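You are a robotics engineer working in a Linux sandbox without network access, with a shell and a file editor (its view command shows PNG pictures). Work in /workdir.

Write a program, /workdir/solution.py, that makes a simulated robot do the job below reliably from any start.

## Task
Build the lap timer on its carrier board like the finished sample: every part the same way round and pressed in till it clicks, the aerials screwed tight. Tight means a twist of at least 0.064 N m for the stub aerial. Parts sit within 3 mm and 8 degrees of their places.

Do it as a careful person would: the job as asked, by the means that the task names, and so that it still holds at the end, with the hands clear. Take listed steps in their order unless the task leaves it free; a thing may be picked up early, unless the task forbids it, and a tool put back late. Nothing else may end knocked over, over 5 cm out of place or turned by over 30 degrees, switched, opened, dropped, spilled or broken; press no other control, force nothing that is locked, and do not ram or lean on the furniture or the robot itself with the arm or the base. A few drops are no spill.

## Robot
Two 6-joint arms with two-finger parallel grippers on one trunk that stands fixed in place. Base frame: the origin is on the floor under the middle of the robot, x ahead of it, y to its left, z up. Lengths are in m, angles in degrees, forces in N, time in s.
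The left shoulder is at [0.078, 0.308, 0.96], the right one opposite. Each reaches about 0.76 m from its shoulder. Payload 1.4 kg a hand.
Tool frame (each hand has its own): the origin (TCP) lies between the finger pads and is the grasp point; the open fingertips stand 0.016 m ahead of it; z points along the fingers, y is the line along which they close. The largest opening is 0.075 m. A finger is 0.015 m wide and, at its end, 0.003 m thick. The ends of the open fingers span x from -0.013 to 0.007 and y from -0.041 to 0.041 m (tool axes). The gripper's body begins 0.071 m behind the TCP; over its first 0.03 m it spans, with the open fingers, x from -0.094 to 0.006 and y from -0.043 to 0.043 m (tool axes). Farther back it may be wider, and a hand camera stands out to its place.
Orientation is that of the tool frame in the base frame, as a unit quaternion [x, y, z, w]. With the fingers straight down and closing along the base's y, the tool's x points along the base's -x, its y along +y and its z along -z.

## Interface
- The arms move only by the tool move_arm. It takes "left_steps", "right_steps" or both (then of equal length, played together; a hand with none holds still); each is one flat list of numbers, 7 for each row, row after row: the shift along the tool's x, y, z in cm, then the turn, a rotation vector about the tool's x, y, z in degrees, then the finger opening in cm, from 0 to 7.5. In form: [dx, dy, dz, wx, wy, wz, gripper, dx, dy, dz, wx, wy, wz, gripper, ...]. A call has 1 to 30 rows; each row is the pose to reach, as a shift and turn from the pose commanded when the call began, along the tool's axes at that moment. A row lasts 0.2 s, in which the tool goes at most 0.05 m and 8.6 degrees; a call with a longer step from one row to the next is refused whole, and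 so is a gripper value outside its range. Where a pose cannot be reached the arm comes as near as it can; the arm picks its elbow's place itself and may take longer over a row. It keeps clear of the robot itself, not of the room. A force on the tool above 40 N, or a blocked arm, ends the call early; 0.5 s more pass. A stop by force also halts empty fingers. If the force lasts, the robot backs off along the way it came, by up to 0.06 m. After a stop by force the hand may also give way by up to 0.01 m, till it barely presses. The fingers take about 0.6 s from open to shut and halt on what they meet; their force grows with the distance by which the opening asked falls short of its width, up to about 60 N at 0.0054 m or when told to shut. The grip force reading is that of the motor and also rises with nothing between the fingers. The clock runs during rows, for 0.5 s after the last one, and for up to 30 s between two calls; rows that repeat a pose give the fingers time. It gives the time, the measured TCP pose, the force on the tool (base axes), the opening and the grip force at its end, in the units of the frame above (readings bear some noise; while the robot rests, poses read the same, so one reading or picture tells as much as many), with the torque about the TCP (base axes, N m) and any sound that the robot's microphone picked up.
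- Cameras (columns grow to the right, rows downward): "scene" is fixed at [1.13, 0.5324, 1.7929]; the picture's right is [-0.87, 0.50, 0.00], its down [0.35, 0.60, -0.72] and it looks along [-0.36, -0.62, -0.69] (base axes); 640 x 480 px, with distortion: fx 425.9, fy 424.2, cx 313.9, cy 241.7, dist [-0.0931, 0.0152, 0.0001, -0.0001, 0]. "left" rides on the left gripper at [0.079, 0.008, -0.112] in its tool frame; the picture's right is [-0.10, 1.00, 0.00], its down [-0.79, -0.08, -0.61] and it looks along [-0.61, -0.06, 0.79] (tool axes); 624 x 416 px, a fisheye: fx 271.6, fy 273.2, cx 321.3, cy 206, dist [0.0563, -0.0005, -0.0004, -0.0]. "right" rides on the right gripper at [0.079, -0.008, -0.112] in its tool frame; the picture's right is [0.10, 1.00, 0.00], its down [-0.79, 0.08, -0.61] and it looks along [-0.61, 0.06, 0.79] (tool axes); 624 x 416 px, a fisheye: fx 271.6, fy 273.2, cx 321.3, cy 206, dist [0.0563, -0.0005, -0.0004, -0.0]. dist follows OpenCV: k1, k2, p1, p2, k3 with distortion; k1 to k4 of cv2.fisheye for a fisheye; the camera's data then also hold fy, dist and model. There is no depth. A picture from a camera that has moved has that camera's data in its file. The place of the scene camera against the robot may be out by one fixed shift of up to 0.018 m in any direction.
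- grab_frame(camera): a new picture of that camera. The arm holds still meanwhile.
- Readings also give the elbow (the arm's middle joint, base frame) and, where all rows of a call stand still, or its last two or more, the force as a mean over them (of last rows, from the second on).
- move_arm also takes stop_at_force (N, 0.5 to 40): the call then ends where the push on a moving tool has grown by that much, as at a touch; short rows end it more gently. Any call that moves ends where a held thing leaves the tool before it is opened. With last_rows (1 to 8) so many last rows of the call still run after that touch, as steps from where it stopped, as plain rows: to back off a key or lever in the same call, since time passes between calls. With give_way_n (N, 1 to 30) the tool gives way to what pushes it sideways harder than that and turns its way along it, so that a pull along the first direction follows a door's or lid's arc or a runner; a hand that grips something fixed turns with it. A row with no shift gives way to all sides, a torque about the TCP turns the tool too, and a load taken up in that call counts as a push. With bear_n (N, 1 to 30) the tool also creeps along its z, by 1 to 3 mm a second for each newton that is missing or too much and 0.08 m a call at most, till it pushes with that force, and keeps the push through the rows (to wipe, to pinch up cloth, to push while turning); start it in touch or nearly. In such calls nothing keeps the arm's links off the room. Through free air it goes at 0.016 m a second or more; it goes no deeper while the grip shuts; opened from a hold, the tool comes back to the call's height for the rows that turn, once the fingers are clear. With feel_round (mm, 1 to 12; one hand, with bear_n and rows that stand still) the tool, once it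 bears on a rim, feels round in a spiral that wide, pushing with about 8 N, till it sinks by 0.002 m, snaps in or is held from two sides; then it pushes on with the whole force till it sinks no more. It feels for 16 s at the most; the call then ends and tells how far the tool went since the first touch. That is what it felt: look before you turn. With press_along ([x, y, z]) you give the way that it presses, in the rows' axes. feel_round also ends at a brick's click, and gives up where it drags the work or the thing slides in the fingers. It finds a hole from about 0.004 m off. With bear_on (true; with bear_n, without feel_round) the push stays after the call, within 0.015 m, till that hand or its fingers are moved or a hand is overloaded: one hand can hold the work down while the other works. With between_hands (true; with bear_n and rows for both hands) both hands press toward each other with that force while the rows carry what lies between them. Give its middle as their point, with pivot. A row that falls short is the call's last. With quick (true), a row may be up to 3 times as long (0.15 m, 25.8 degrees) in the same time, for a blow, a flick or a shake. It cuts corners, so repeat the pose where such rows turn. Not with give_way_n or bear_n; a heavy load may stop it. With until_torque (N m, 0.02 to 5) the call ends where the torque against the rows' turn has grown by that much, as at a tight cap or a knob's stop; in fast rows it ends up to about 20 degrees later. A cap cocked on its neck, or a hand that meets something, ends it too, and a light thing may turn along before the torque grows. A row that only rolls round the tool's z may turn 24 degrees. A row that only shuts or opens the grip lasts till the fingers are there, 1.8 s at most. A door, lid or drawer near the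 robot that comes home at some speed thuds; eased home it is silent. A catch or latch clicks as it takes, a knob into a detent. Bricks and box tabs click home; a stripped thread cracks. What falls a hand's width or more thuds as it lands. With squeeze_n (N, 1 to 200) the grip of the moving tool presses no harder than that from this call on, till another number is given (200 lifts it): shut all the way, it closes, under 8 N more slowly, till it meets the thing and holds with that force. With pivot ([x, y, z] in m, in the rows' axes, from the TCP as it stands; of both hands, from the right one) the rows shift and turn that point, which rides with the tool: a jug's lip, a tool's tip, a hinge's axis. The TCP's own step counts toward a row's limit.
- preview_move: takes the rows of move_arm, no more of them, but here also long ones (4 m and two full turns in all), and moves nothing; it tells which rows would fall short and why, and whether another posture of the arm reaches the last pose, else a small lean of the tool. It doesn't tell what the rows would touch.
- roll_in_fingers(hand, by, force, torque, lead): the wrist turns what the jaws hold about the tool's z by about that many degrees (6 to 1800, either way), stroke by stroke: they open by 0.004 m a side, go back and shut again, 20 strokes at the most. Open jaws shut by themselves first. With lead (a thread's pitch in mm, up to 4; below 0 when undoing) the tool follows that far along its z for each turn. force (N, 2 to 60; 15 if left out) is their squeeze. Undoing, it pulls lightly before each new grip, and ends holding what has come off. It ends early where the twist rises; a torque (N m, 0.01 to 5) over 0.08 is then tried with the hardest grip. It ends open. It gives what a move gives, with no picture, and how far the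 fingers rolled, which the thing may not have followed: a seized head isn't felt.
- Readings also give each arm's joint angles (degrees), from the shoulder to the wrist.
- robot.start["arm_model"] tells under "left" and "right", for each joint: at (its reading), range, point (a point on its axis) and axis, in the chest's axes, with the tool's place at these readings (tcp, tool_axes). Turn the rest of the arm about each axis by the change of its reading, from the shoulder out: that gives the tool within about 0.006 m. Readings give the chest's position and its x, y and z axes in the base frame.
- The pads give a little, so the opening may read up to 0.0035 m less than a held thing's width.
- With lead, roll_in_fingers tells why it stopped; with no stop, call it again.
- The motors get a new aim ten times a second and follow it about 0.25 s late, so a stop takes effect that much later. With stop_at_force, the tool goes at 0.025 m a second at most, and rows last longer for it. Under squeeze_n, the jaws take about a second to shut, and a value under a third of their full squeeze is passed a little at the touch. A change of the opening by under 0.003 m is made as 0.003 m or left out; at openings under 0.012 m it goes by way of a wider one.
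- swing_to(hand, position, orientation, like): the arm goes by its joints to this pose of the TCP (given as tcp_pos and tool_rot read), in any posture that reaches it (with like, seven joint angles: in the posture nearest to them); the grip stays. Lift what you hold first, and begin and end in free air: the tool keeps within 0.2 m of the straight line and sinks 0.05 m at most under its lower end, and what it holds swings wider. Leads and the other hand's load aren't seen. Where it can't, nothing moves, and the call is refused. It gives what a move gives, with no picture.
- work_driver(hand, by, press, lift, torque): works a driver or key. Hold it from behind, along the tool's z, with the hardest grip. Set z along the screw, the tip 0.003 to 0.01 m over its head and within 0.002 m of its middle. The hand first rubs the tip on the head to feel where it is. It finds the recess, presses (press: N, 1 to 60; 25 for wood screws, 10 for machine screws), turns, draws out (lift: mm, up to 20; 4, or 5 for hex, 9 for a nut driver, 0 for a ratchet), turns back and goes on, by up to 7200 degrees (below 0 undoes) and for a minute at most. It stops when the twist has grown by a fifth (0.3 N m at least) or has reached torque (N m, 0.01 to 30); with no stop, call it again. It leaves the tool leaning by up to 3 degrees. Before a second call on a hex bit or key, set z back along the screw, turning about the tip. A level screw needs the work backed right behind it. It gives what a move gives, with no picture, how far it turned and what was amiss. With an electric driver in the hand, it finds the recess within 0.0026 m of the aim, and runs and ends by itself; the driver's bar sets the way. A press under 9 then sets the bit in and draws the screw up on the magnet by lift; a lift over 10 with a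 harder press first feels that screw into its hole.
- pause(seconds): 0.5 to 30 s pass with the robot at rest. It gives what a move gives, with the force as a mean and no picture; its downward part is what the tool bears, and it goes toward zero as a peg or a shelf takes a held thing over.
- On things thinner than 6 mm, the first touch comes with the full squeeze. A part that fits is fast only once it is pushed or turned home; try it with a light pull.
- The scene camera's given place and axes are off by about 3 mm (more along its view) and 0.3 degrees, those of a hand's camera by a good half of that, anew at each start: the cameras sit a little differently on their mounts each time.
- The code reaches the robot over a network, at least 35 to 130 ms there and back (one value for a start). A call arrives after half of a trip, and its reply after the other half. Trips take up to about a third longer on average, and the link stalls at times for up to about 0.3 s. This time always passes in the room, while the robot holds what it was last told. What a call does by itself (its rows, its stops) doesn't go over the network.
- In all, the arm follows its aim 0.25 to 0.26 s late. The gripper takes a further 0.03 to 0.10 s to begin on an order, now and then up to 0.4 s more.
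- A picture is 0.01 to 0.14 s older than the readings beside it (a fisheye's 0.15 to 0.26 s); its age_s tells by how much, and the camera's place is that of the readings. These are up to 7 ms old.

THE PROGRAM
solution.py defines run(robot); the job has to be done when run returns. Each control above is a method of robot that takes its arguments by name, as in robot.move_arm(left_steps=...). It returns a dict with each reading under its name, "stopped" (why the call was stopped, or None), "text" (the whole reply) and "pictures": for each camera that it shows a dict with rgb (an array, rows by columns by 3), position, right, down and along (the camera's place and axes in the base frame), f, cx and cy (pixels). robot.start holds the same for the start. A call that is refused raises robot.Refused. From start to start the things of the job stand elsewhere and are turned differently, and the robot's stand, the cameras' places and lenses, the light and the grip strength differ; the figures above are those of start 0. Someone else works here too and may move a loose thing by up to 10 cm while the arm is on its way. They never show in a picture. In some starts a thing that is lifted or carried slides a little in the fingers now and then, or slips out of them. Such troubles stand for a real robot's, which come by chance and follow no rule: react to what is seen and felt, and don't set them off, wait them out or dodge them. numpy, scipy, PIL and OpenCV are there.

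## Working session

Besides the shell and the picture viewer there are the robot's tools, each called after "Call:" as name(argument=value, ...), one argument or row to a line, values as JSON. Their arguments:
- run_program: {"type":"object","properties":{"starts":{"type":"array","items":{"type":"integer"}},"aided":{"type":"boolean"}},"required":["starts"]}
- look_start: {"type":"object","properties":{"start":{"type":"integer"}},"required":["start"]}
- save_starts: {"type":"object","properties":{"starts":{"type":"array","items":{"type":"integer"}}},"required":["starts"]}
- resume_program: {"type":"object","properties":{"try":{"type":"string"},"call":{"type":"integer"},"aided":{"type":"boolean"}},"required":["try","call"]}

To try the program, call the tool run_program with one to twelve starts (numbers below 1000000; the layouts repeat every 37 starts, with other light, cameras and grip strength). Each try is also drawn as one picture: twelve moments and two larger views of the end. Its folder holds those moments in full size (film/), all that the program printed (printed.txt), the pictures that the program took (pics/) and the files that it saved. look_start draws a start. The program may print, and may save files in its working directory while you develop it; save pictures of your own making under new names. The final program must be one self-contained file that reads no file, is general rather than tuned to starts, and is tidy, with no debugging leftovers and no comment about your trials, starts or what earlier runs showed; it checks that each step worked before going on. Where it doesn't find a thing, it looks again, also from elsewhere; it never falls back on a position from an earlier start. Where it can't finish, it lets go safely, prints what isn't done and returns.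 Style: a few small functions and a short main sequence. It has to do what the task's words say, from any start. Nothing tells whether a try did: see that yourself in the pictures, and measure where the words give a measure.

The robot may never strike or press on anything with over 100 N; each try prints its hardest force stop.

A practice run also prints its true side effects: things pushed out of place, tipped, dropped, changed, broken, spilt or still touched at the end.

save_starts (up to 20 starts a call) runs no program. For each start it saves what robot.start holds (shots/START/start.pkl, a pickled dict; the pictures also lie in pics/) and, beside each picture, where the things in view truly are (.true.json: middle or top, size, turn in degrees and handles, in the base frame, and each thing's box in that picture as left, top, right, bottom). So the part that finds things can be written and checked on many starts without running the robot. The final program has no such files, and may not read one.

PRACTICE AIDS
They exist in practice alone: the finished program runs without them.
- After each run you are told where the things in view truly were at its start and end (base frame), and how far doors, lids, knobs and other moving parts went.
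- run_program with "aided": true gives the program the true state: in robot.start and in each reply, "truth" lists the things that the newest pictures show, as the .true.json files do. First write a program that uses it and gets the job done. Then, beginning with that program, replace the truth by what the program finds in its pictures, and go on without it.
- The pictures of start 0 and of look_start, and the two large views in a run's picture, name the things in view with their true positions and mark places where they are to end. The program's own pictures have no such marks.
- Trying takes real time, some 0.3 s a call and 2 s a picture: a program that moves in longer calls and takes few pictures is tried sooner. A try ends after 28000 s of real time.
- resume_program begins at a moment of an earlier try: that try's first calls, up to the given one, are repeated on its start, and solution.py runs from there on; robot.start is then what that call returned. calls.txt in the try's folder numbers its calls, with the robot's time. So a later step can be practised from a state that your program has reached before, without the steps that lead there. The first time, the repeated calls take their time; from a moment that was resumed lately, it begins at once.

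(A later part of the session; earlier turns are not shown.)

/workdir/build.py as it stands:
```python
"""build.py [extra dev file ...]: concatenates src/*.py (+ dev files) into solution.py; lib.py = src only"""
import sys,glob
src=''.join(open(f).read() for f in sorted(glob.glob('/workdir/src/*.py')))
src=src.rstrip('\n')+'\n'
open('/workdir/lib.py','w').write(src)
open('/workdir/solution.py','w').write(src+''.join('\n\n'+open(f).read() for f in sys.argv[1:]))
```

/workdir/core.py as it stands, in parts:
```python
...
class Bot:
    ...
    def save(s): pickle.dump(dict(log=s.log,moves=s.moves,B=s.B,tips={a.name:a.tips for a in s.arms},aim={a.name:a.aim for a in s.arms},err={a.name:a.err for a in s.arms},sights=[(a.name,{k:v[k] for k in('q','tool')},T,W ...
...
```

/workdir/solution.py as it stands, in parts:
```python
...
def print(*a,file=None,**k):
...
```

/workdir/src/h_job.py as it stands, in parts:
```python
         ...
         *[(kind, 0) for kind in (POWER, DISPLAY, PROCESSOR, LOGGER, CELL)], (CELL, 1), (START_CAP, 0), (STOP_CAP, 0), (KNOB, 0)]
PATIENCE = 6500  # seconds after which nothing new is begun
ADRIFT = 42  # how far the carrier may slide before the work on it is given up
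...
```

```bash
cd /workdir; awk -F'[][ ]' '$2>=112' runs/035_start725/trace.txt | grep -E "AT|ON|HOOK|PUSH|SITS|FREE|goal|taken|CARRIER|move_arm" | cut -c1-230 | head -50; echo; for s in 715 566 637 727 728 713; do echo == $s; awk '/INSTALL menu knob/{f=1} /INSTALL video|INSTALL power/{f=0} f' runs/035_start$s/trace.txt | grep -E " AT| ON|HOOK|PUSH|SITS|goal" | cut -c1-200 | head -7; done
```

```text
[119 317 1124/156]    FREE True 11.6
[121 318 1129/157]   taken w18.5 slip [ 0.2 -0.7  0.3 -0.4 -0.3  0.1]
[121 318 1129/157]   goal SEAT ('p25 y-67 l0', 'slack 16')
[124 324 1147/158]    AT [ 0.2  0.2 14.  -8.3 -3.6  0.1] raw [ 0.8 -1.2 13.3 -7.3 -3.5  0.1] slip [ 0.8 -0.5  0.2 -0.1 -1.2 -0.1] m0.78 
[127 328 1162/159]    ON [-4.7  1.1  7.9 -8.3 -3.1  0.1] raw [-3.5 -2.2  6.5 -7.8 -3.   0.1] slip [-0.3 -0.9  2.   0.  -1.8 -0.1] m0.78 want z8.5
[131 340 1194/159]    HOOKED [ 0.7 -1.9] [ 0.3 -0.8] [ 0.1  0.9  8.6  0.5 -0.  -0.1] lean 10 elbow 62
[132 344 1206/159]    PUSH 21 False [ 1.7 -0.7  9.9 -0.2 -0.4  0.2]
[133 344 1210/160]    AT [-0.6 -0.3  7.9  0.7 -0.1 -0.1] raw [-0.5 -0.4  7.8  1.   0.   0. ] slip [-0.1 -0.6  1.8  0.1 -2.1 -0.1] m0.76 
[135 348 1219/160]    FREE True 7.5
[138 351 1231/162]    AT [-3.7  2.1  8.1  7.3  3.   0.1] raw [-3.6  1.8  7.9  7.7  3.2  0.3] slip [-0.2 -0.3  1.6  0.2 -2.6  0. ] m0.66 
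[141 356 1246/163]    ON [ 3.4  1.   8.2  6.4  2.  -0. ] raw [ 4.1 -1.1  6.6  6.5  2.1  0. ] slip [-0.3 -0.5  2.1  0.2 -2.8  0.1] m0.62 want z8.3
[145 368 1279/163]    HOOKED [-0.7  1.9] [ 0.8 -2.2] [ 1.3 -1.1  6.   0.6  0.  -0.3] lean 6 elbow 62
[146 372 1291/163]    PUSH 21 False [ 0.7 -1.8  6.9 -0.4 -0.4 -0.2]
[147 372 1294/164]    AT [ 2.5 -4.5  7.3  0.1 -0.3 -0.2] raw [ 2.8 -5.3  6.8  0.8 -0.2 -0.2] slip [ 1.1 -0.4  1.1  0.3 -3.5  0. ] m0.73 
[149 374 1302/164]    FREE True 7.5
[152 378 1314/165]    AT [-1.4 -2.4 14.6 -8.9 -2.9 -0.2] raw [-1.4 -2.6 14.5 -8.4 -2.5 -0.2] slip [ 1.1 -1.1  0.9  0.2 -4.1  0.1] m0.75 
[155 382 1327/167]    ON [-4.3  2.4  8.  -9.  -2.9  0.3] raw [-3.  -1.1  6.8 -8.9 -2.9  0.3] slip [-0.2 -1.1  2.8  0.2 -4.3  0.1] m0.79 want z8.5
[159 394 1353/167]    HOOKED [ 0.7 -1.9] [ 1.3 -3.6] [-1.  -0.6  6.2  0.8  0.7 -0.2] lean 10 elbow 65
[160 398 1361/167]    PUSH 21 False [ 0.6 -1.1  8.4 -0.3 -0.4 -0. ]
[161 398 1364/168]    AT [ 0.8 -1.5  7.8 -0.2 -0.1  0.2] raw [ 1.  -2.1  7.5 -0.1  0.1  0.5] slip [ 0.4 -1.   1.9  0.3 -4.5  0.3] m0.69 
[163 402 1369/168]    FREE True 7.8
[166 405 1377/169]    AT [ 0.   1.2 10.4  6.5  2.7  0.1] raw [ 0.   1.  10.3  6.8  2.8  0.2] slip [ 0.5 -0.6  1.9  0.3 -4.8  0.4] m0.73 
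[169 410 1391/171]    ON [ 2.4  1.3  8.2  6.2  2.1 -0.2] raw [ 2.8  0.2  7.3  6.2  2.1 -0.1] slip [-0.1 -0.5  2.6  0.3 -4.8  0.4] m0.64 want z8.3
[173 422 1417/171]    HOOKED [-0.7  1.9] [-0.2  0.7] [-0.4  1.   5.9  0.5 -0.1 -0.3] lean 6 elbow 68
[174 426 1426/171]    PUSH 21 False [ 0.7 -1.3  7.2 -0.2 -0.3  0.1]
[175 426 1428/172]    AT [ 1.8 -3.2  7.3 -0.4 -0.2  0.2] raw [ 2.2 -4.5  6.6 -0.4 -0.2  0.3] slip [ 1.4 -0.2  1.   0.4 -4.8  0.5] m0.74 
[177 428 1436/172]    FREE True 8.0
[177 428 1436/172]   ABANDON w18.5 [-52.7 -93.3  39.7]
[179 430 1441/172]    FREE True 8.4
[179 430 1442/173]   goal stage (array([-146. ,  -53. ,  -11.5]), 'p25 y23 l0', 'slack 28')
[185 443 1465/173] DONE False
[185 443 1465/173] DONE False
[185 443 1465/173] DONE False
[185 443 1465/173] DONE False
[185 443 1465/173] DONE False

== 715
[79 207 820/117]   goal SEAT ('p25 y22 l0', 'slack 16')
[82 212 836/118]    AT [-0.5 -3.2 12.3  4.4 -9.3 -0. ] raw [-0.6 -3.2 12.3  4.4 -9.2 -0.1] slip [ 1.4  0.1 -1.7  0.1 -1.7 -0. ] m0.86 
[85 217 849/118]    ON [-2.5 -4.3  7.7  4.2 -9.6 -0.3] raw [  0.6  -2.8   6.4   4.4 -10.   -0.4] slip [-0.3  0.   1.   0.  -1.2 -0.1] m0.85 want z8.5
[89 229 873/118]    HOOKED [1.8 0.9] [0.7 0.3] [-0.8 -2.8  0.  -0.6  0.5 -0.6] lean 10 elbow 59
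[90 232 881/118]    PUSH 21 True [-1.  -0.1 -0.8  0.2  0.2 -0.5]
== 566
[79 206 753/96]   goal SEAT ('p25 y-35 l0', 'slack 16')
[82 211 772/98]    AT [-0.9 -2.3 12.5 -5.5 -7.6  0.3] raw [-0.7 -2.4 12.4 -5.4 -7.4  0.3] slip [ 1.3  0.1 -1.6 -0.2 -0.8 -0. ] m0.73 
[85 217 793/99]    ON [-4.4  1.4  6.9 -6.  -7.7  0.2] raw [-1.8 -0.6  5.6 -5.9 -7.8  0.2] slip [-0.3  0.2  0.8 -0.1 -0.7 -0.1] m0.64 want z8.5
[89 229 820/100]    HOOKED [ 1.6 -1.2] [ 0.6 -0.5] [-0.6  2.2  1.   0.3  0.3 -0.3] lean 10 elbow 59
[90 233 831/100]    PUSH 21 True [-0.3  0.1  1.   0.  -0.2 -0. ]
== 637
[79 208 947/149]   goal SEAT ('p25 y68 l0', 'slack 42')
[82 214 962/149]    AT [ 3.  -2.9 12.8  8.6 -3.4 -0.2] raw [ 3.1 -2.5 12.6  8.  -3.2 -0.1] slip [ 1.5  0.3 -1.3  0.1 -1.8  0.2] m0.61 
[85 218 976/150]    ON [-1.5 -4.7  7.5  8.8 -2.7 -0. ] raw [-0.5 -1.7  6.2  8.4 -2.5  0.1] slip [-0.1  0.5  1.7  0.1 -2.1  0.2] m0.56 want z8.5
[89 230 1004/150]    HOOKED [0.7 1.9] [0.3 0.8] [-0.9 -2.2  0.4 -1.   0.6 -0.3] lean 10 elbow 84
[90 234 1016/150]    PUSH 21 True [ 1.2 -3.5  0.1 -0.3  0.  -0.5]
== 727
[79 207 841/120]   goal SEAT ('p35 y-41 l0', 'slack 14')
[82 215 861/121]    AT [ 0.2  1.6 13.7 -5.3 -8.3  0.2] raw [ 0.8  1.2 13.5 -4.8 -7.8  0.2] slip [-0.9 -0.4 -0.4 -0.3  0.4 -0.1] m0.73 
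[85 220 874/122]    ON [-0.7  3.   7.8 -5.8 -7.9 -0. ] raw [ 1.6  1.3  7.1 -5.4 -7.5 -0. ] slip [-2.  -0.6  1.8 -0.2 -0.1 -0.1] m0.79 want z8.5
[89 232 900/122]    HOOKED [ 1.6 -1.2] [ 0.6 -0.5] [-0.7  0.2  0.6  0.3  0.2 -0.1] lean 10 elbow 55
[90 236 910/123]    PUSH 21 True [ 0.   1.   0.5  0.  -0.4  0.3]
== 728
[101 250 815/104]   goal SEAT ('p-10 y133 l0', 'slack 10')
[104 256 833/106]    AT [ 1.3 -0.1 12.4 -7.  -8.6 -0.3] raw [ 1.3 -0.1 12.  -7.5 -9.1 -0.3] slip [ 1.8  0.4 -0.   0.1 -2.7  0. ] m0.80 
[107 260 849/108]    ON [-0.4  0.8  2.6 -6.7 -6.8 -0.1] raw [-0.4  0.8  2.7 -6.7 -6.8 -0. ] slip [ 2.   0.5  0.2  0.  -2.7  0. ] m0.75 want z8.5
[111 273 878/108]    HOOKED [ 1.5 -1.3] [-0.6  0.5] [-3.8 -0.   3.6 -0.3  0.9 -0.2] lean 10 elbow 44
[112 276 888/108]    PUSH 21 False [-0.2 -1.3  1.9 -0.7  0.  -0.3]
[113 282 905/108]    PUSH 28 True [-1.   1.2 -4.9  0.6  0.6  0.5]
== 713
[128 322 1021/136]   goal SEAT ('p20 y-10 l0', 'slack 16')
[131 326 1033/137]    AT [  0.7   2.   13.5  -0.9 -10.1   0.6] raw [  1.2   1.9  13.2  -1.1 -10.4   0.6] slip [ 1.2 -0.4 -1.3 -0.2 -0.6  0.1] m0.84 
[134 331 1049/138]    ON [-4.5  2.   7.5 -1.5 -9.5  0.1] raw [-1.6  1.6  6.  -1.5 -9.6  0.1] slip [-0.3 -0.3  0.9 -0.2 -0.5  0.1] m0.86 want z8.5
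[138 342 1077/138]    HOOKED [ 2.  -0.2] [ 0.8 -0.1] [-0.5 -0.1 -0.6 -0.1  0.4 -0.5] lean 10 elbow 58
[139 346 1087/138]    PUSH 21 True [ 0.5  0.6  0.2 -0.  -0.2  0.2]
```

```bash
cd /workdir; export OMP_NUM_THREADS=1 OPENBLAS_NUM_THREADS=1; sed -i 's/^PATIENCE = 6500/PATIENCE = 3400/' src/h_job.py; python build.py; python -c "import solution; print(solution.PATIENCE)"; grep -nE "say\(|LOG|pickle|open\(|truth|TARGETS" solution.py | head; wc -l solution.py; head -20 solution.py; python - <<'EOF'
import random
r=random.SystemRandom();L=r.sample(range(37),12);S=[37*r.randrange(30,20000)+l for l in L];print(S,L)
EOF
```

```text
3400
227:LOGGER_SOCKETS = socket(8, 0, 8.05, 17.7, 8.1) + socket(-8, 0, 8.05, 11.7, 8.1)
232:PROCESSOR = Kind('processor', module(48, 22, 19, 16, 10, BOARD, (19, 4.15, 16.4)) + LOGGER_SOCKETS
235:LOGGER = Kind('logger', module(24, 22, 8, 15, 9, PURPLE, (9.3, 3.3, 18.7))
257:KINDS = (FUSE, BUZZER, AERIAL, RECEIVER, POWER, DISPLAY, PROCESSOR, LOGGER, CELL, KNOB, START_CAP, STOP_CAP)
1967:         *[(kind, 0) for kind in (POWER, DISPLAY, PROCESSOR, LOGGER, CELL)], (CELL, 1), (START_CAP, 0), (STOP_CAP, 0), (KNOB, 0)]
2095:                if (kind is not LOGGER or (PROCESSOR, 0) not in todo) and install(bench, kind, kind.seats[row], angle):
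2101 solution.py
"""Builds the lap timer on its carrier board.

Lengths are in mm and angles in degrees. Poses are 4 x 4 matrices in the carrier's frame:
x away from the robot, y to its left, z up from the top of the carrier's circuit board.
"""
from contextlib import suppress
from dataclasses import dataclass
from functools import cache, cached_property
from itertools import zip_longest

import cv2
import numpy as np
from numpy.lib.stride_tricks import sliding_window_view
from scipy.ndimage import map_coordinates, maximum_filter1d
from scipy.optimize import least_squares
from scipy.spatial import ConvexHull
from scipy.spatial.transform import Rotation

cv2.setNumThreads(1)
inv, norm, F32 = np.linalg.inv, np.linalg.norm, np.float32
[701950, 185773, 469934, 445879, 504902, 267347, 396448, 587870, 640398, 285734, 642985, 397670] [23, 33, 34, 29, 0, 22, 30, 14, 2, 20, 36, 31]
```

Call:
run_program(
  starts=[701950,185773,469934,445879,504902,267347,396448,587870,640398,285734,642985,397670],
)

```text
start 701950: the program ran to its end; ended at 3285 s after 1520 calls; force stops 0; side effects: none; picture: runs/036_start701950/film.png
truly, at the start (base frame, m): video receiver module middle [0.512, -0.177, 0.774], turned 97.0 degrees; video receiver module middle [0.476, -0.28, 0.774], turned -91.0 degrees; video receiver module middle [0.481, -0.052, 0.768], turned 85.0 degrees; video receiver module middle [0.524, -0.271, 0.774], turned 122.0 degrees; green processor module middle [0.441, -0.17, 0.768], turned -178.0 degrees; purple logger module middle [0.438, -0.004, 0.767], turned 51.0 degrees; blue display module middle [0.664, -0.164, 0.767], turned 102.0 degrees; red power module middle [0.491, -0.342, 0.774], turned -95.0 degrees; round buzzer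 middle [0.477, -0.108, 0.769], turned 152.0 degrees; yellow fuse middle [0.507, -0.496, 0.766], turned 167.0 degrees; round cell middle [0.585, 0.235, 0.781], turned -90.0 degrees; round cell middle [0.685, 0.289, 0.769], turned -91.0 degrees; stub aerial middle [0.462, 0.097, 0.766], turned -116.0 degrees; stub aerial middle [0.616, 0.156, 0.776], turned -77.0 degrees; stub aerial middle [0.541, 0.129, 0.766], turned -58.0 degrees; stub aerial middle [0.526, 0.302, 0.776], turned -142.0 degrees
truly, at the end (base frame, m): video receiver module middle [0.627, 0.026, 0.779], turned -90.0 degrees; video receiver module middle [0.627, -0.028, 0.779], turned -90.0 degrees; video receiver module middle [0.627, 0.08, 0.779], turned -90.0 degrees; video receiver module middle [0.627, -0.082, 0.779], turned -90.0 degrees; green processor module middle [0.565, 0.003, 0.779], turned -90.0 degrees; purple logger module middle [0.565, 0.003, 0.787], turned -91.0 degrees; blue display module middle [0.587, -0.045, 0.778], turned -90.0 degrees; red power module middle [0.587, -0.094, 0.78], turned -89.0 degrees; round buzzer middle [0.655, -0.055, 0.78], turned -180.0 degrees; yellow fuse middle [0.655, 0.053, 0.782], turned 90.0 degrees; round cell middle [0.583, 0.067, 0.782], turned -90.0 degrees; round cell middle [0.547, 0.067, 0.782], turned -90.0 degrees; stub aerial middle [0.655, -0.028, 0.801], turned 164.0 degrees; stub aerial middle [0.655, -0.082, 0.801], turned -147.0 degrees; stub aerial middle [0.655, 0.08, 0.801], turned -132.0 degrees; stub aerial middle [0.655, 0.026, 0.801], turned 152.0 degrees
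the stub aerial lay badly and was dragged aside
the stub aerial lay badly and was dragged aside
the display lay badly and was dragged aside
the display lay badly and was dragged aside
the display lay badly and was dragged aside
the cell is not where it was
the cell is not where it was
no loose cell was found
the cell is not where it was
the hand did not get down to the cell
the hand did not get down to the cell
the cell is not where it was
no loose cell was found
the cell does not come up
the cell lay badly and was dragged aside
the cell lay badly and was dragged aside
the cell lay badly and was dragged aside
the cell lay badly and was dragged aside
the cell lay badly and was dragged aside
the cell lay badly and was dragged aside
the cell lay badly and was dragged aside
the cell lay badly and was dragged aside
the cell lay badly and was dragged aside
the cell lay badly and was dragged aside
The lap timer is built.

start 185773: the program ran to its end; ended at 2183 s after 1019 calls; force stops 0; side effects: none; picture: runs/036_start185773/film.png
truly, at the start (base frame, m): video receiver module middle [0.314, -0.233, 0.771], turned -94.0 degrees; video receiver module middle [0.358, -0.408, 0.774], turned 173.0 degrees; video receiver module middle [0.287, -0.142, 0.768], turned 138.0 degrees; video receiver module middle [0.456, -0.221, 0.768], turned -109.0 degrees; green processor module middle [0.317, -0.06, 0.768], turned 112.0 degrees; purple logger module middle [0.339, -0.112, 0.767], turned 141.0 degrees; blue display module middle [0.481, -0.159, 0.767], turned -42.0 degrees; red power module middle [0.321, -0.528, 0.768], turned -116.0 degrees; round buzzer middle [0.313, -0.37, 0.775], turned -96.0 degrees; yellow fuse middle [0.351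, -0.474, 0.766], turned 56.0 degrees; round cell middle [0.388, 0.275, 0.779], turned 176.0 degrees; round cell middle [0.312, 0.124, 0.769], turned -21.0 degrees; stub aerial middle [0.449, 0.167, 0.776], turned 152.0 degrees; stub aerial middle [0.416, 0.173, 0.776], turned 37.0 degrees; stub aerial middle [0.385, 0.182, 0.776], turned 50.0 degrees; stub aerial middle [0.536, 0.223, 0.766], turned -5.0 degrees
truly, at the end (base frame, m): video receiver module middle [0.479, -0.029, 0.779], turned -91.0 degrees; video receiver module middle [0.478, -0.082, 0.779], turned -91.0 degrees; video receiver module middle [0.481, 0.079, 0.779], turned -91.0 degrees; video receiver module middle [0.48, 0.025, 0.779], turned -91.0 degrees; green processor module middle [0.417, 0.004, 0.779], turned -91.0 degrees; purple logger module middle [0.417, 0.004, 0.787], turned -91.0 degrees; blue display module middle [0.438, -0.045, 0.778], turned -91.0 degrees; red power module middle [0.437, -0.094, 0.78], turned -91.0 degrees; round buzzer middle [0.506, -0.056, 0.78], turned 0.0 degrees; yellow fuse middle [0.508, 0.052, 0.781], turned 89.0 degrees; round cell middle [0.4, 0.068, 0.782], turned -90.0 degrees; round cell middle [0.436, 0.067, 0.782], turned -91.0 degrees; stub aerial middle [0.507, -0.029, 0.801], turned -161.0 degrees; stub aerial middle [0.506, -0.083, 0.801], turned -149.0 degrees; stub aerial middle [0.509, 0.079, 0.801], turned 165.0 degrees; stub aerial middle [0.508, 0.025, 0.801], turned 46.0 degrees
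The lap timer is built.

start 469934: the program ran to its end; ended at 2976 s after 1351 calls; force stops 0; side effects: none; picture: runs/036_start469934/film.png
truly, at the start (base frame, m): video receiver module middle [0.505, -0.231, 0.774], turned -45.0 degrees; video receiver module middle [0.46, -0.157, 0.768], turned -153.0 degrees; video receiver module middle [0.459, -0.502, 0.768], turned -59.0 degrees; video receiver module middle [0.494, -0.329, 0.774], turned -93.0 degrees; green processor module middle [0.585, -0.222, 0.774], turned 161.0 degrees; purple logger module middle [0.466, -0.108, 0.767], turned -74.0 degrees; blue display module middle [0.563, -0.397, 0.773], turned -91.0 degrees; red power module middle [0.515, -0.512, 0.768], turned 104.0 degrees; round buzzer middle [0.497, -0.287, 0.775], turned -146.0 degrees; yellow fuse middle [0.456, -0.347, 0.771], turned -140.0 degrees; round cell middle [0.585, 0.185, 0.781], turned -90.0 degrees; round cell middle [0.517, 0.237, 0.78], turned -52.0 degrees; stub aerial middle [0.584, 0.241, 0.776], turned -56.0 degrees; stub aerial middle [0.663, 0.163, 0.776], turned -34.0 degrees; stub aerial middle [0.574, 0.119, 0.776], turned -81.0 degrees; stub aerial middle [0.477, -0.049, 0.766], turned 75.0 degrees
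truly, at the end (base frame, m): video receiver module middle [0.628, -0.135, 0.779], turned -91.0 degrees; video receiver module middle [0.63, 0.028, 0.779], turned -91.0 degrees; video receiver module middle [0.629, -0.027, 0.779], turned -91.0 degrees; video receiver module middle [0.628, -0.081, 0.779], turned -91.0 degrees; green processor module middle [0.567, -0.049, 0.779], turned -91.0 degrees; purple logger module middle [0.567, -0.049, 0.787], turned -91.0 degrees; blue display module middle [0.588, -0.097, 0.779], turned -91.0 degrees; red power module middle [0.587, -0.146, 0.779], turned -91.0 degrees; round buzzer middle [0.656, -0.108, 0.78], turned -92.0 degrees; yellow fuse middle [0.657, 0.0, 0.781], turned 89.0 degrees; round cell middle [0.55, 0.015, 0.782], turned -91.0 degrees; round cell middle [0.586, 0.015, 0.783], turned -90.0 degrees; stub aerial middle [0.655, -0.135, 0.801], turned -73.0 degrees; stub aerial middle [0.658, 0.027, 0.801], turned 60.0 degrees; stub aerial middle [0.657, -0.027, 0.801], turned -149.0 degrees; stub aerial middle [0.656, -0.081, 0.801], turned -118.0 degrees
the fuse lay badly and was dragged aside
the stub aerial lay badly and was dragged aside
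the hand did not get down to the stub aerial
the hand did not get down to the stub aerial
the hand did not get down to the stub aerial
the stub aerial lay badly and was dragged aside
the processor is not where it was
the processor has shifted in the fingers
The lap timer is built.

start 445879: the program ran to its end; ended at 2476 s after 1159 calls; force stops 3, the hardest at 40 N; side effects: none; picture: runs/036_start445879/film.png
truly, at the start (base frame, m): video receiver module middle [0.478, -0.119, 0.768], turned 147.0 degrees; video receiver module middle [0.33, 0.031, 0.768], turned -148.0 degrees; video receiver module middle [0.378, -0.126, 0.774], turned 163.0 degrees; video receiver module middle [0.324, -0.045, 0.768], turned -141.0 degrees; green processor module middle [0.356, -0.284, 0.774], turned 75.0 degrees; purple logger module middle [0.372, -0.367, 0.773], turned -65.0 degrees; blue display module middle [0.297, -0.345, 0.77], turned -109.0 degrees; red power module middle [0.285, -0.134, 0.768], turned -35.0 degrees; round buzzer middle [0.358, -0.462, 0.769], turned 64.0 degrees; yellow fuse middle [0.316, -0.436, 0.766], turned 146.0 degrees; round cell middle [0.346, 0.348, 0.779], turned -7.0 degrees; round cell middle [0.357, 0.161, 0.769], turned 54.0 degrees; stub aerial middle [0.478, 0.277, 0.776], turned 29.0 degrees; stub aerial middle [0.449, 0.182, 0.776], turned 93.0 degrees; stub aerial middle [0.398, 0.181, 0.766], turned 125.0 degrees; stub aerial middle [0.503, 0.184, 0.775], turned -96.0 degrees
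truly, at the end (base frame, m): video receiver module middle [0.479, 0.134, 0.779], turned -89.0 degrees; video receiver module middle [0.481, 0.026, 0.779], turned -89.0 degrees; video receiver module middle [0.482, -0.028, 0.779], turned -89.0 degrees; video receiver module middle [0.48, 0.08, 0.779], turned -89.0 degrees; green processor module middle [0.418, 0.056, 0.779], turned -89.0 degrees; purple logger module middle [0.418, 0.056, 0.787], turned -89.0 degrees; blue display module middle [0.441, 0.008, 0.778], turned -90.0 degrees; red power module middle [0.442, -0.041, 0.78], turned -89.0 degrees; round buzzer middle [0.509, -0.001, 0.78], turned -179.0 degrees; yellow fuse middle [0.507, 0.107, 0.781], turned 91.0 degrees; round cell middle [0.435, 0.12, 0.782], turned -89.0 degrees; round cell middle [0.399, 0.12, 0.782], turned -89.0 degrees; stub aerial middle [0.508, 0.08, 0.801], turned -177.0 degrees; stub aerial middle [0.509, 0.026, 0.801], turned -85.0 degrees; stub aerial middle [0.51, -0.028, 0.801], turned -26.0 degrees; stub aerial middle [0.507, 0.134, 0.801], turned 32.0 degrees
the aerial did not go onto its stud
the hand does not hold the stub aerial squarely
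the green key cap has shifted in the fingers
The lap timer is built.

start 504902: the program ran to its end; ended at 2406 s after 1112 calls; force stops 0; side effects: none; picture: runs/036_start504902/film.png
truly, at the start (base frame, m): video receiver module middle [0.507, -0.145, 0.771], turned 28.0 degrees; video receiver module middle [0.426, 0.006, 0.768], turned -177.0 degrees; video receiver module middle [0.583, -0.153, 0.768], turned 126.0 degrees; video receiver module middle [0.465, -0.397, 0.774], turned 52.0 degrees; green processor module middle [0.55, -0.213, 0.768], turned -11.0 degrees; purple logger module middle [0.461, -0.184, 0.773], turned -2.0 degrees; blue display module middle [0.434, -0.229, 0.773], turned -92.0 degrees; red power module middle [0.416, -0.044, 0.768], turned -1.0 degrees; round buzzer middle [0.464, -0.509, 0.769], turned 47.0 degrees; yellow fuse middle [0.45, -0.455, 0.766], turned 82.0 degrees; round cell middle [0.521, 0.313, 0.779], turned 47.0 degrees; round cell middle [0.46, 0.175, 0.779], turned -179.0 degrees; stub aerial middle [0.588, 0.158, 0.776], turned 50.0 degrees; stub aerial middle [0.381, 0.19, 0.766], turned -131.0 degrees; stub aerial middle [0.521, 0.12, 0.766], turned -91.0 degrees; stub aerial middle [0.438, 0.123, 0.766], turned -144.0 degrees
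truly, at the end (base frame, m): video receiver module middle [0.577, 0.077, 0.779], turned -92.0 degrees; video receiver module middle [0.576, -0.031, 0.779], turned -91.0 degrees; video receiver module middle [0.575, -0.085, 0.779], turned -91.0 degrees; video receiver module middle [0.577, 0.023, 0.779], turned -90.0 degrees; green processor module middle [0.514, 0.001, 0.779], turned -91.0 degrees; purple logger module middle [0.514, 0.001, 0.787], turned -91.0 degrees; blue display module middle [0.535, -0.047, 0.779], turned -90.0 degrees; red power module middle [0.535, -0.096, 0.779], turned -91.0 degrees; round buzzer middle [0.603, -0.058, 0.78], turned 89.0 degrees; yellow fuse middle [0.605, 0.05, 0.781], turned 89.0 degrees; round cell middle [0.533, 0.065, 0.782], turned -91.0 degrees; round cell middle [0.497, 0.065, 0.782], turned -91.0 degrees; stub aerial middle [0.603, -0.085, 0.801], turned -164.0 degrees; stub aerial middle [0.604, -0.031, 0.801], turned -159.0 degrees; stub aerial middle [0.605, 0.077, 0.801], turned 122.0 degrees; stub aerial middle [0.604, 0.023, 0.801], turned 75.0 degrees
The lap timer is built.

start 267347: the program ran to its end; ended at 2720 s after 1255 calls; force stops 4, the hardest at 40 N; side effects: none; picture: runs/036_start267347/film.png
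truly, at the start (base frame, m): video receiver module middle [0.448, -0.148, 0.774], turned -91.0 degrees; video receiver module middle [0.563, -0.159, 0.768], turned -8.0 degrees; video receiver module middle [0.425, 0.04, 0.768], turned 49.0 degrees; video receiver module middle [0.426, -0.046, 0.768], turned 21.0 degrees; green processor module middle [0.459, -0.206, 0.774], turned 34.0 degrees; purple logger module middle [0.453, -0.424, 0.767], turned 29.0 degrees; blue display module middle [0.513, -0.297, 0.773], turned -91.0 degrees; red power module middle [0.386, -0.161, 0.768], turned 179.0 degrees; round buzzer middle [0.396, -0.094, 0.769], turned 27.0 degrees; yellow fuse middle [0.407, -0.419, 0.766], turned -22.0 degrees; round cell middle [0.52, 0.346, 0.779], turned -97.0 degrees; round cell middle [0.48, 0.172, 0.769], turned 1.0 degrees; stub aerial middle [0.64, 0.205, 0.766], turned -47.0 degrees; stub aerial middle [0.464, 0.332, 0.776], turned -30.0 degrees; stub aerial middle [0.375, 0.323, 0.766], turned -139.0 degrees; stub aerial middle [0.403, 0.379, 0.766], turned 120.0 degrees
truly, at the end (base frame, m): video receiver module middle [0.575, 0.025, 0.779], turned -88.0 degrees; video receiver module middle [0.571, 0.133, 0.779], turned -87.0 degrees; video receiver module middle [0.573, 0.079, 0.779], turned -87.0 degrees; video receiver module middle [0.577, -0.028, 0.779], turned -88.0 degrees; green processor module middle [0.512, 0.054, 0.779], turned -87.0 degrees; purple logger module middle [0.512, 0.054, 0.787], turned -88.0 degrees; blue display module middle [0.535, 0.007, 0.779], turned -88.0 degrees; red power module middle [0.538, -0.042, 0.779], turned -88.0 degrees; round buzzer middle [0.604, 0.0, 0.78], turned 92.0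 degrees; yellow fuse middle [0.6, 0.107, 0.781], turned 93.0 degrees; round cell middle [0.527, 0.119, 0.782], turned -88.0 degrees; round cell middle [0.491, 0.117, 0.782], turned -87.0 degrees; stub aerial middle [0.599, 0.134, 0.801], turned -119.0 degrees; stub aerial middle [0.603, 0.027, 0.801], turned 169.0 degrees; stub aerial middle [0.605, -0.027, 0.801], turned -1.0 degrees; stub aerial middle [0.601, 0.08, 0.801], turned -41.0 degrees
the left arm was stopped on its way
the power module is not where it was
the green key cap lay badly and was dragged aside
the menu knob is not where it was
The lap timer is built.

start 396448: the program ran to its end; ended at 2348 s after 1124 calls; force stops 0; side effects: none; picture: runs/036_start396448/film.png
truly, at the start (base frame, m): video receiver module middle [0.443, -0.014, 0.768], turned 19.0 degrees; video receiver module middle [0.403, -0.335, 0.771], turned 132.0 degrees; video receiver module middle [0.471, -0.202, 0.774], turned 84.0 degrees; video receiver module middle [0.434, -0.097, 0.768], turned -50.0 degrees; green processor module middle [0.46, -0.532, 0.768], turned -104.0 degrees; purple logger module middle [0.619, -0.195, 0.767], turned 135.0 degrees; blue display module middle [0.436, -0.282, 0.773], turned 16.0 degrees; red power module middle [0.496, -0.245, 0.774], turned 169.0 degrees; round buzzer middle [0.385, -0.459, 0.769], turned 49.0 degrees; yellow fuse middle [0.431, -0.47, 0.772], turned 72.0 degrees; round cell middle [0.416, 0.256, 0.779], turned -178.0 degrees; round cell middle [0.416, 0.072, 0.769], turned -57.0 degrees; stub aerial middle [0.483, 0.088, 0.773], turned -31.0 degrees; stub aerial middle [0.577, 0.18, 0.776], turned 20.0 degrees; stub aerial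 middle [0.376, 0.174, 0.766], turned 149.0 degrees; stub aerial middle [0.437, 0.176, 0.776], turned -113.0 degrees
truly, at the end (base frame, m): video receiver module middle [0.573, -0.077, 0.779], turned -90.0 degrees; video receiver module middle [0.574, 0.031, 0.779], turned -91.0 degrees; video receiver module middle [0.573, -0.131, 0.779], turned -90.0 degrees; video receiver module middle [0.574, -0.023, 0.779], turned -91.0 degrees; green processor module middle [0.512, -0.045, 0.779], turned -90.0 degrees; purple logger module middle [0.512, -0.045, 0.787], turned -90.0 degrees; blue display module middle [0.533, -0.094, 0.778], turned -91.0 degrees; red power module middle [0.533, -0.143, 0.78], turned -90.0 degrees; round buzzer middle [0.601, -0.104, 0.78], turned 90.0 degrees; yellow fuse middle [0.602, 0.004, 0.781], turned 89.0 degrees; round cell middle [0.53, 0.018, 0.782], turned -90.0 degrees; round cell middle [0.494, 0.019, 0.782], turned -90.0 degrees; stub aerial middle [0.601, -0.131, 0.801], turned -118.0 degrees; stub aerial middle [0.602, 0.031, 0.801], turned -104.0 degrees; stub aerial middle [0.602, -0.023, 0.801], turned 138.0 degrees; stub aerial middle [0.601, -0.077, 0.801], turned 167.0 degrees
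The lap timer is built.

start 587870: the program ran to its end; ended at 3444 s after 1636 calls; force stops 0; side effects: lt base tipped; lt processor on the floor; lt base is still touched; picture: runs/036_start587870/film.png
truly, at the start (base frame, m): video receiver module middle [0.487, -0.195, 0.768], turned -165.0 degrees; video receiver module middle [0.709, -0.101, 0.768], turned 142.0 degrees; video receiver module middle [0.534, 0.058, 0.768], turned 101.0 degrees; video receiver module middle [0.496, 0.108, 0.768], turned 56.0 degrees; green processor module middle [0.484, -0.057, 0.768], turned -175.0 degrees; purple logger module middle [0.56, -0.266, 0.773], turned 50.0 degrees; blue display module middle [0.487, -0.293, 0.767], turned -86.0 degrees; red power module middle [0.655, -0.17, 0.768], turned -67.0 degrees; round buzzer middle [0.51, -0.421, 0.769], turned -25.0 degrees; yellow fuse middle [0.543, -0.49, 0.766], turned -159.0 degrees; round cell middle [0.551, 0.23, 0.779], turned -170.0 degrees; round cell middle [0.584, 0.362, 0.779], turned -91.0 degrees; stub aerial middle [0.669, 0.296, 0.776], turned -33.0 degrees; stub aerial middle [0.529, 0.188, 0.766], turned -103.0 degrees; stub aerial middle [0.546, 0.12, 0.766], turned 103.0 degrees; stub aerial middle [0.536, -0.028, 0.766], turned -132.0 degrees
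truly, at the end (base frame, m): video receiver module middle [0.485, -0.007, 0.768], turned -158.0 degrees; video receiver module middle [0.552, -0.342, 0.774], turned -90.0 degrees; video receiver module middle [0.272, 0.513, 0.902], turned -32.0 degrees; video receiver module middle [0.488, 0.073, 0.768], turned 53.0 degrees; green processor module middle [0.44, 0.043, 0.008], turned -132.0 degrees; purple logger module middle [0.561, -0.265, 0.773], turned 50.0 degrees; blue display module middle [0.487, -0.293, 0.767], turned -86.0 degrees; red power module middle [0.658, -0.174, 0.768], turned -74.0 degrees; round buzzer middle [0.305, 0.51, 0.882], turned 147.0 degrees; round cell middle [0.54, 0.207, 0.779], turned 168.0 degrees; round cell middle [0.563, 0.362, 0.779], turned -94.0 degrees; stub aerial middle [0.336, 0.511, 0.895], turned -170.0 degrees; stub aerial middle [0.2, 0.597, 0.877], turned -48.0 degrees; stub aerial middle [0.291, 0.54, 0.889], turned -46.0 degrees; stub aerial middle [0.245, 0.569, 0.883], turned -47.0 degrees; red key cap middle [0.496, 0.366, 0.765], turned 143.0 degrees
the buzzer cannot go in as it is held
the buzzer cannot go in as it is held
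the buzzer has shifted in the fingers
the buzzer cannot go in as it is held
the hand did not get down to the stub aerial
the hand did not get down to the stub aerial
the video receiver is not where it was
the video receiver is not where it was
the video receiver lay badly and was dragged aside
the video receiver lay badly and was dragged aside
the hand did not get down to the video receiver
the video receiver is not where it was
the video receiver lay badly and was dragged aside
the video receiver is not where it was
the video receiver is not where it was
the video receiver is not where it was
the video receiver lay badly and was dragged aside
the video receiver lay badly and was dragged aside
the video receiver has shifted in the fingers
the video receiver has shifted in the fingers
the video receiver has shifted in the fingers
the video receiver has shifted in the fingers
the video receiver has shifted in the fingers
the video receiver has shifted in the fingers
Not done: video receiver, video receiver, video receiver, power module, display, processor, logger, cell, cell, green key cap, red key cap, menu knob

start 640398: the program ran to its end; ended at 2629 s after 1250 calls; force stops 0; side effects: none; picture: runs/036_start640398/film.png
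truly, at the start (base frame, m): video receiver module middle [0.507, -0.204, 0.768], turned 145.0 degrees; video receiver module middle [0.288, -0.39, 0.768], turned -101.0 degrees; video receiver module middle [0.292, -0.294, 0.768], turned 169.0 degrees; video receiver module middle [0.341, -0.064, 0.768], turned 101.0 degrees; green processor module middle [0.367, -0.479, 0.774], turned -88.0 degrees; purple logger module middle [0.376, -0.332, 0.773], turned -114.0 degrees; blue display module middle [0.352, -0.256, 0.773], turned 35.0 degrees; red power module middle [0.293, -0.466, 0.768], turned 99.0 degrees; round buzzer middle [0.311, -0.537, 0.769], turned -158.0 degrees; yellow fuse middle [0.351, -0.523, 0.766], turned -32.0 degrees; round cell middle [0.435, 0.185, 0.781], turned -90.0 degrees; round cell middle [0.399, 0.264, 0.779], turned 168.0 degrees; stub aerial middle [0.326, 0.087, 0.772], turned -166.0 degrees; stub aerial middle [0.432, 0.124, 0.776], turned -140.0 degrees; stub aerial middle [0.297, 0.153, 0.766], turned 91.0 degrees; stub aerial middle [0.468, 0.229, 0.776], turned -109.0 degrees
truly, at the end (base frame, m): video receiver module middle [0.48, 0.03, 0.779], turned -91.0 degrees; video receiver module middle [0.479, -0.024, 0.779], turned -91.0 degrees; video receiver module middle [0.477, -0.132, 0.779], turned -91.0 degrees; video receiver module middle [0.478, -0.078, 0.779], turned -91.0 degrees; green processor module middle [0.417, -0.046, 0.779], turned -91.0 degrees; purple logger module middle [0.417, -0.046, 0.787], turned -92.0 degrees; blue display module middle [0.438, -0.094, 0.778], turned -91.0 degrees; red power module middle [0.437, -0.143, 0.78], turned -90.0 degrees; round buzzer middle [0.506, -0.105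, 0.78], turned 180.0 degrees; yellow fuse middle [0.507, 0.003, 0.781], turned 88.0 degrees; round cell middle [0.399, 0.018, 0.782], turned -91.0 degrees; round cell middle [0.436, 0.018, 0.783], turned -91.0 degrees; stub aerial middle [0.507, -0.024, 0.801], turned -87.0 degrees; stub aerial middle [0.506, -0.078, 0.801], turned 165.0 degrees; stub aerial middle [0.508, 0.03, 0.801], turned 136.0 degrees; stub aerial middle [0.505, -0.132, 0.801], turned -150.0 degrees
the aerial did not go onto its stud
The lap timer is built.

start 285734: the program ran to its end; ended at 2836 s after 1348 calls; force stops 0; side effects: none; picture: runs/036_start285734/film.png
truly, at the start (base frame, m): video receiver module middle [0.439, -0.355, 0.768], turned -135.0 degrees; video receiver module middle [0.578, -0.212, 0.774], turned -87.0 degrees; video receiver module middle [0.486, -0.193, 0.774], turned 8.0 degrees; video receiver module middle [0.601, -0.144, 0.771], turned 99.0 degrees; green processor module middle [0.572, -0.266, 0.774], turned -94.0 degrees; purple logger module middle [0.535, -0.175, 0.773], turned 169.0 degrees; blue display module middle [0.502, -0.498, 0.767], turned -103.0 degrees; red power module middle [0.434, -0.258, 0.768], turned 60.0 degrees; round buzzer middle [0.439, -0.203, 0.769], turned 160.0 degrees; yellow fuse middle [0.525, -0.228, 0.772], turned -175.0 degrees; round cell middle [0.586, 0.198, 0.781], turned 95.0 degrees; round cell middle [0.467, 0.298, 0.779], turned -141.0 degrees; stub aerial middle [0.703, 0.169, 0.766], turned -166.0 degrees; stub aerial middle [0.524, 0.163, 0.776], turned 178.0 degrees; stub aerial middle [0.552, 0.133, 0.766], turned -116.0 degrees; stub aerial middle [0.497, 0.064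, 0.766], turned 164.0 degrees
truly, at the end (base frame, m): video receiver module middle [0.628, -0.033, 0.779], turned -92.0 degrees; video receiver module middle [0.629, 0.021, 0.779], turned -92.0 degrees; video receiver module middle [0.626, -0.086, 0.779], turned -92.0 degrees; video receiver module middle [0.631, 0.076, 0.779], turned -91.0 degrees; green processor module middle [0.567, 0.0, 0.779], turned -92.0 degrees; purple logger module middle [0.567, 0.0, 0.787], turned -92.0 degrees; blue display module middle [0.587, -0.048, 0.778], turned -92.0 degrees; red power module middle [0.586, -0.097, 0.779], turned -92.0 degrees; round buzzer middle [0.655, -0.06, 0.78], turned -179.0 degrees; yellow fuse middle [0.658, 0.048, 0.781], turned 89.0 degrees; round cell middle [0.551, 0.065, 0.782], turned -92.0 degrees; round cell middle [0.587, 0.064, 0.782], turned -91.0 degrees; stub aerial middle [0.659, 0.075, 0.801], turned 45.0 degrees; stub aerial middle [0.657, 0.021, 0.801], turned 179.0 degrees; stub aerial middle [0.654, -0.087, 0.801], turned -75.0 degrees; stub aerial middle [0.656, -0.033, 0.801], turned -133.0 degrees
the stub aerial lay badly and was dragged aside
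the menu knob is not where it was
the stub aerial is not where it was
the stub aerial lay badly and was dragged aside
the stub aerial lay badly and was dragged aside
the stub aerial lay badly and was dragged aside
the stub aerial lay badly and was dragged aside
the stub aerial does not come up
the stub aerial lay badly and was dragged aside
The lap timer is built.

start 642985: the program ran to its end; ended at 2680 s after 1263 calls; force stops 0; side effects: none; picture: runs/036_start642985/film.png
truly, at the start (base frame, m): video receiver module middle [0.423, -0.179, 0.768], turned 81.0 degrees; video receiver module middle [0.437, -0.568, 0.768], turned 86.0 degrees; video receiver module middle [0.475, -0.247, 0.774], turned 136.0 degrees; video receiver module middle [0.41, -0.4, 0.774], turned 33.0 degrees; green processor module middle [0.43, -0.334, 0.774], turned -15.0 degrees; purple logger module middle [0.433, -0.139, 0.767], turned -179.0 degrees; blue display module middle [0.582, -0.217, 0.768], turned 137.0 degrees; red power module middle [0.39, -0.338, 0.768], turned 2.0 degrees; round buzzer middle [0.481, -0.431, 0.775], turned 3.0 degrees; yellow fuse middle [0.483, -0.399, 0.772], turned 160.0 degrees; round cell middle [0.518, 0.269, 0.779], turned 38.0 degrees; round cell middle [0.427, 0.009, 0.769], turned 24.0 degrees; stub aerial middle [0.511, 0.22, 0.776], turned -8.0 degrees; stub aerial middle [0.605, 0.159, 0.776], turned -52.0 degrees; stub aerial middle [0.397, 0.1, 0.766], turned -49.0 degrees; stub aerial middle [0.454, 0.144, 0.776], turned -14.0 degrees
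truly, at the end (base frame, m): video receiver module middle [0.576, -0.133, 0.779], turned -91.0 degrees; video receiver module middle [0.577, -0.025, 0.779], turned -90.0 degrees; video receiver module middle [0.577, 0.029, 0.779], turned -90.0 degrees; video receiver module middle [0.576, -0.079, 0.779], turned -91.0 degrees; green processor module middle [0.514, -0.047, 0.779], turned -90.0 degrees; purple logger module middle [0.514, -0.047, 0.787], turned -90.0 degrees; blue display module middle [0.536, -0.095, 0.779], turned -91.0 degrees; red power module middle [0.535, -0.144, 0.78], turned -91.0 degrees; round buzzer middle [0.604, -0.106, 0.78], turned 89.0 degrees; yellow fuse middle [0.605, 0.002, 0.781], turned 89.0 degrees; round cell middle [0.533, 0.017, 0.782], turned -91.0 degrees; round cell middle [0.497, 0.017, 0.783], turned -91.0 degrees; stub aerial middle [0.605, 0.029, 0.801], turned -163.0 degrees; stub aerial middle [0.604, -0.133, 0.801], turned -131.0 degrees; stub aerial middle [0.605, -0.025, 0.801], turned -178.0 degrees; stub aerial middle [0.604, -0.079, 0.801], turned 151.0 degrees
the menu knob has shifted in the fingers
The lap timer is built.

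start 397670: the program ran to its end; ended at 2616 s after 1273 calls; force stops 0; side effects: none; picture: runs/036_start397670/film.png
truly, at the start (base frame, m): video receiver module middle [0.523, -0.447, 0.768], turned 111.0 degrees; video receiver module middle [0.619, -0.098, 0.768], turned 159.0 degrees; video receiver module middle [0.441, -0.173, 0.771], turned 61.0 degrees; video receiver module middle [0.452, -0.247, 0.774], turned 176.0 degrees; green processor module middle [0.546, -0.226, 0.774], turned -92.0 degrees; purple logger module middle [0.494, -0.38, 0.77], turned 43.0 degrees; blue display module middle [0.47, -0.334, 0.773], turned 13.0 degrees; red power module middle [0.507, -0.27, 0.774], turned -134.0 degrees; round buzzer middle [0.494, -0.045, 0.769], turned 179.0 degrees; yellow fuse middle [0.495, -0.103, 0.772], turned -46.0 degrees; round cell middle [0.576, 0.359, 0.779], turned -150.0 degrees; round cell middle [0.462, 0.104, 0.769], turned -132.0 degrees; stub aerial middle [0.452, 0.225, 0.773], turned -137.0 degrees; stub aerial middle [0.571, 0.301, 0.778], turned -88.0 degrees; stub aerial middle [0.6, 0.191, 0.772], turned -51.0 degrees; stub aerial middle [0.511, 0.211, 0.776], turned 21.0 degrees
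truly, at the end (base frame, m): video receiver module middle [0.628, 0.072, 0.779], turned -92.0 degrees; video receiver module middle [0.631, 0.126, 0.779], turned -92.0 degrees; video receiver module middle [0.623, -0.036, 0.779], turned -92.0 degrees; video receiver module middle [0.626, 0.018, 0.779], turned -92.0 degrees; green processor module middle [0.565, 0.052, 0.779], turned -93.0 degrees; purple logger module middle [0.565, 0.052, 0.787], turned -93.0 degrees; blue display module middle [0.585, 0.003, 0.778], turned -93.0 degrees; red power module middle [0.583, -0.046, 0.779], turned -92.0 degrees; round buzzer middle [0.653, -0.01, 0.78], turned 177.0 degrees; yellow fuse middle [0.657, 0.098, 0.781], turned 87.0 degrees; round cell middle [0.586, 0.115, 0.782], turned -93.0 degrees; round cell middle [0.55, 0.116, 0.782], turned -93.0 degrees; stub aerial middle [0.656, 0.071, 0.801], turned -165.0 degrees; stub aerial middle [0.659, 0.125, 0.801], turned 166.0 degrees; stub aerial middle [0.651, -0.037, 0.801], turned -138.0 degrees; stub aerial middle [0.654, 0.017, 0.801], turned -168.0 degrees
The lap timer is built.
```

```bash
cd /workdir; cp solution.py old/solution_036.py; ls runs/036_start587870 runs/036_start587870/film | head -40; python - <<'EOF'
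from PIL import Image
im=Image.open('runs/036_start587870/film.png');print(im.size)
EOF
tail -5 runs/036_start587870/calls.txt | cut -c1-200
```

```text
runs/036_start587870:
calls.txt
film
film.png
pics
printed.txt
solution.py

runs/036_start587870/film:
00_0s.png
01_89s.png
02_191s.png
03_307s.png
04_485s.png
05_766s.png
06_1261s.png
07_1556s.png
08_1912s.png
09_2359s.png
10_2919s.png
11_3444s.png
(1280, 1000)
1632 3437.5 s move_arm
1633 3438.7 s move_arm
1634 3440.2 s move_arm
1635 3441.2 s move_arm
1636 3444.4 s move_arm
```

View /workdir/runs/036_start587870/film.png

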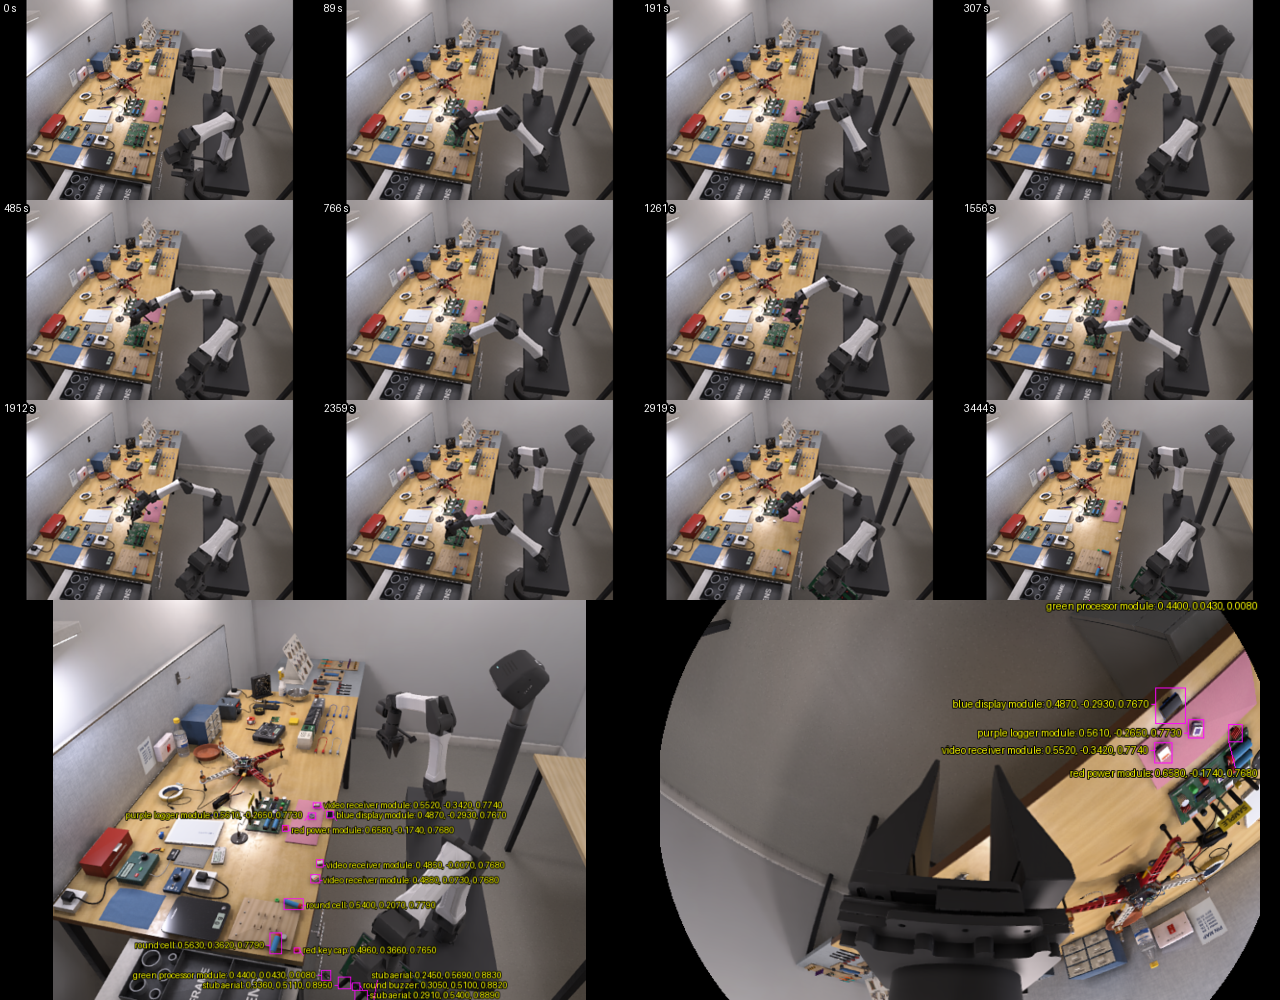

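```bash
cd /workdir; python - <<'EOF'
from PIL import Image, ImageDraw
import glob,os
S=[701950,185773,469934,445879,504902,267347,396448,640398,285734,642985,397670]
W=Image.new('RGB',(4*480,3*360))
for i,s in enumerate(S):
    f=sorted(glob.glob(f'runs/036_start{s}/film/*.png'))[-1];im=Image.open(f).convert('RGB');
    if i==0: print(im.size)
    W.paste(im.resize((480,360)),(i%4*480,i//4*360));ImageDraw.Draw(W).text((i%4*480+4,i//4*360+4),str(s),fill='yellow')
    P=sorted(glob.glob(f'runs/036_start{s}/pics/*.png'));print(s,len(P),[os.path.basename(p) for p in P[-3:]])
W.save('v/end036.png')
W=Image.new('RGB',(4*480,3*320))
for i,s in enumerate(S):
    P=sorted(glob.glob(f'runs/036_start{s}/pics/*.png'),key=lambda p:int(os.path.basename(p).split('_')[0]));im=Image.open(P[-1]).convert('RGB')
    W.paste(im.resize((480,320)),(i%4*480,i//4*320));ImageDraw.Draw(W).text((i%4*480+4,i//4*320+4),str(s)+' '+os.path.basename(P[-1]),fill='yellow')
W.save('v/last036.png')
EOF
```

```text
(640, 400)
701950 321 ['988_right.png', '991_right.png', '997_right.png']
185773 204 ['989_left.png', '995_left.png', '998_left.png']
469934 268 ['989_right.png', '995_right.png', '998_right.png']
445879 231 ['982_right.png', '985_right.png', '991_right.png']
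504902 216 ['984_right.png', '987_right.png', '994_right.png']
267347 245 ['992_right.png', '995_right.png', '998_right.png']
396448 221 ['987_right.png', '995_right.png', '998_right.png']
640398 249 ['992_right.png', '995_right.png', '998_right.png']
285734 263 ['985_right.png', '988_right.png', '998_right.png']
642985 245 ['985_right.png', '993_right.png', '996_right.png']
397670 246 ['985_right.png', '996_right.png', '999_right.png']
```

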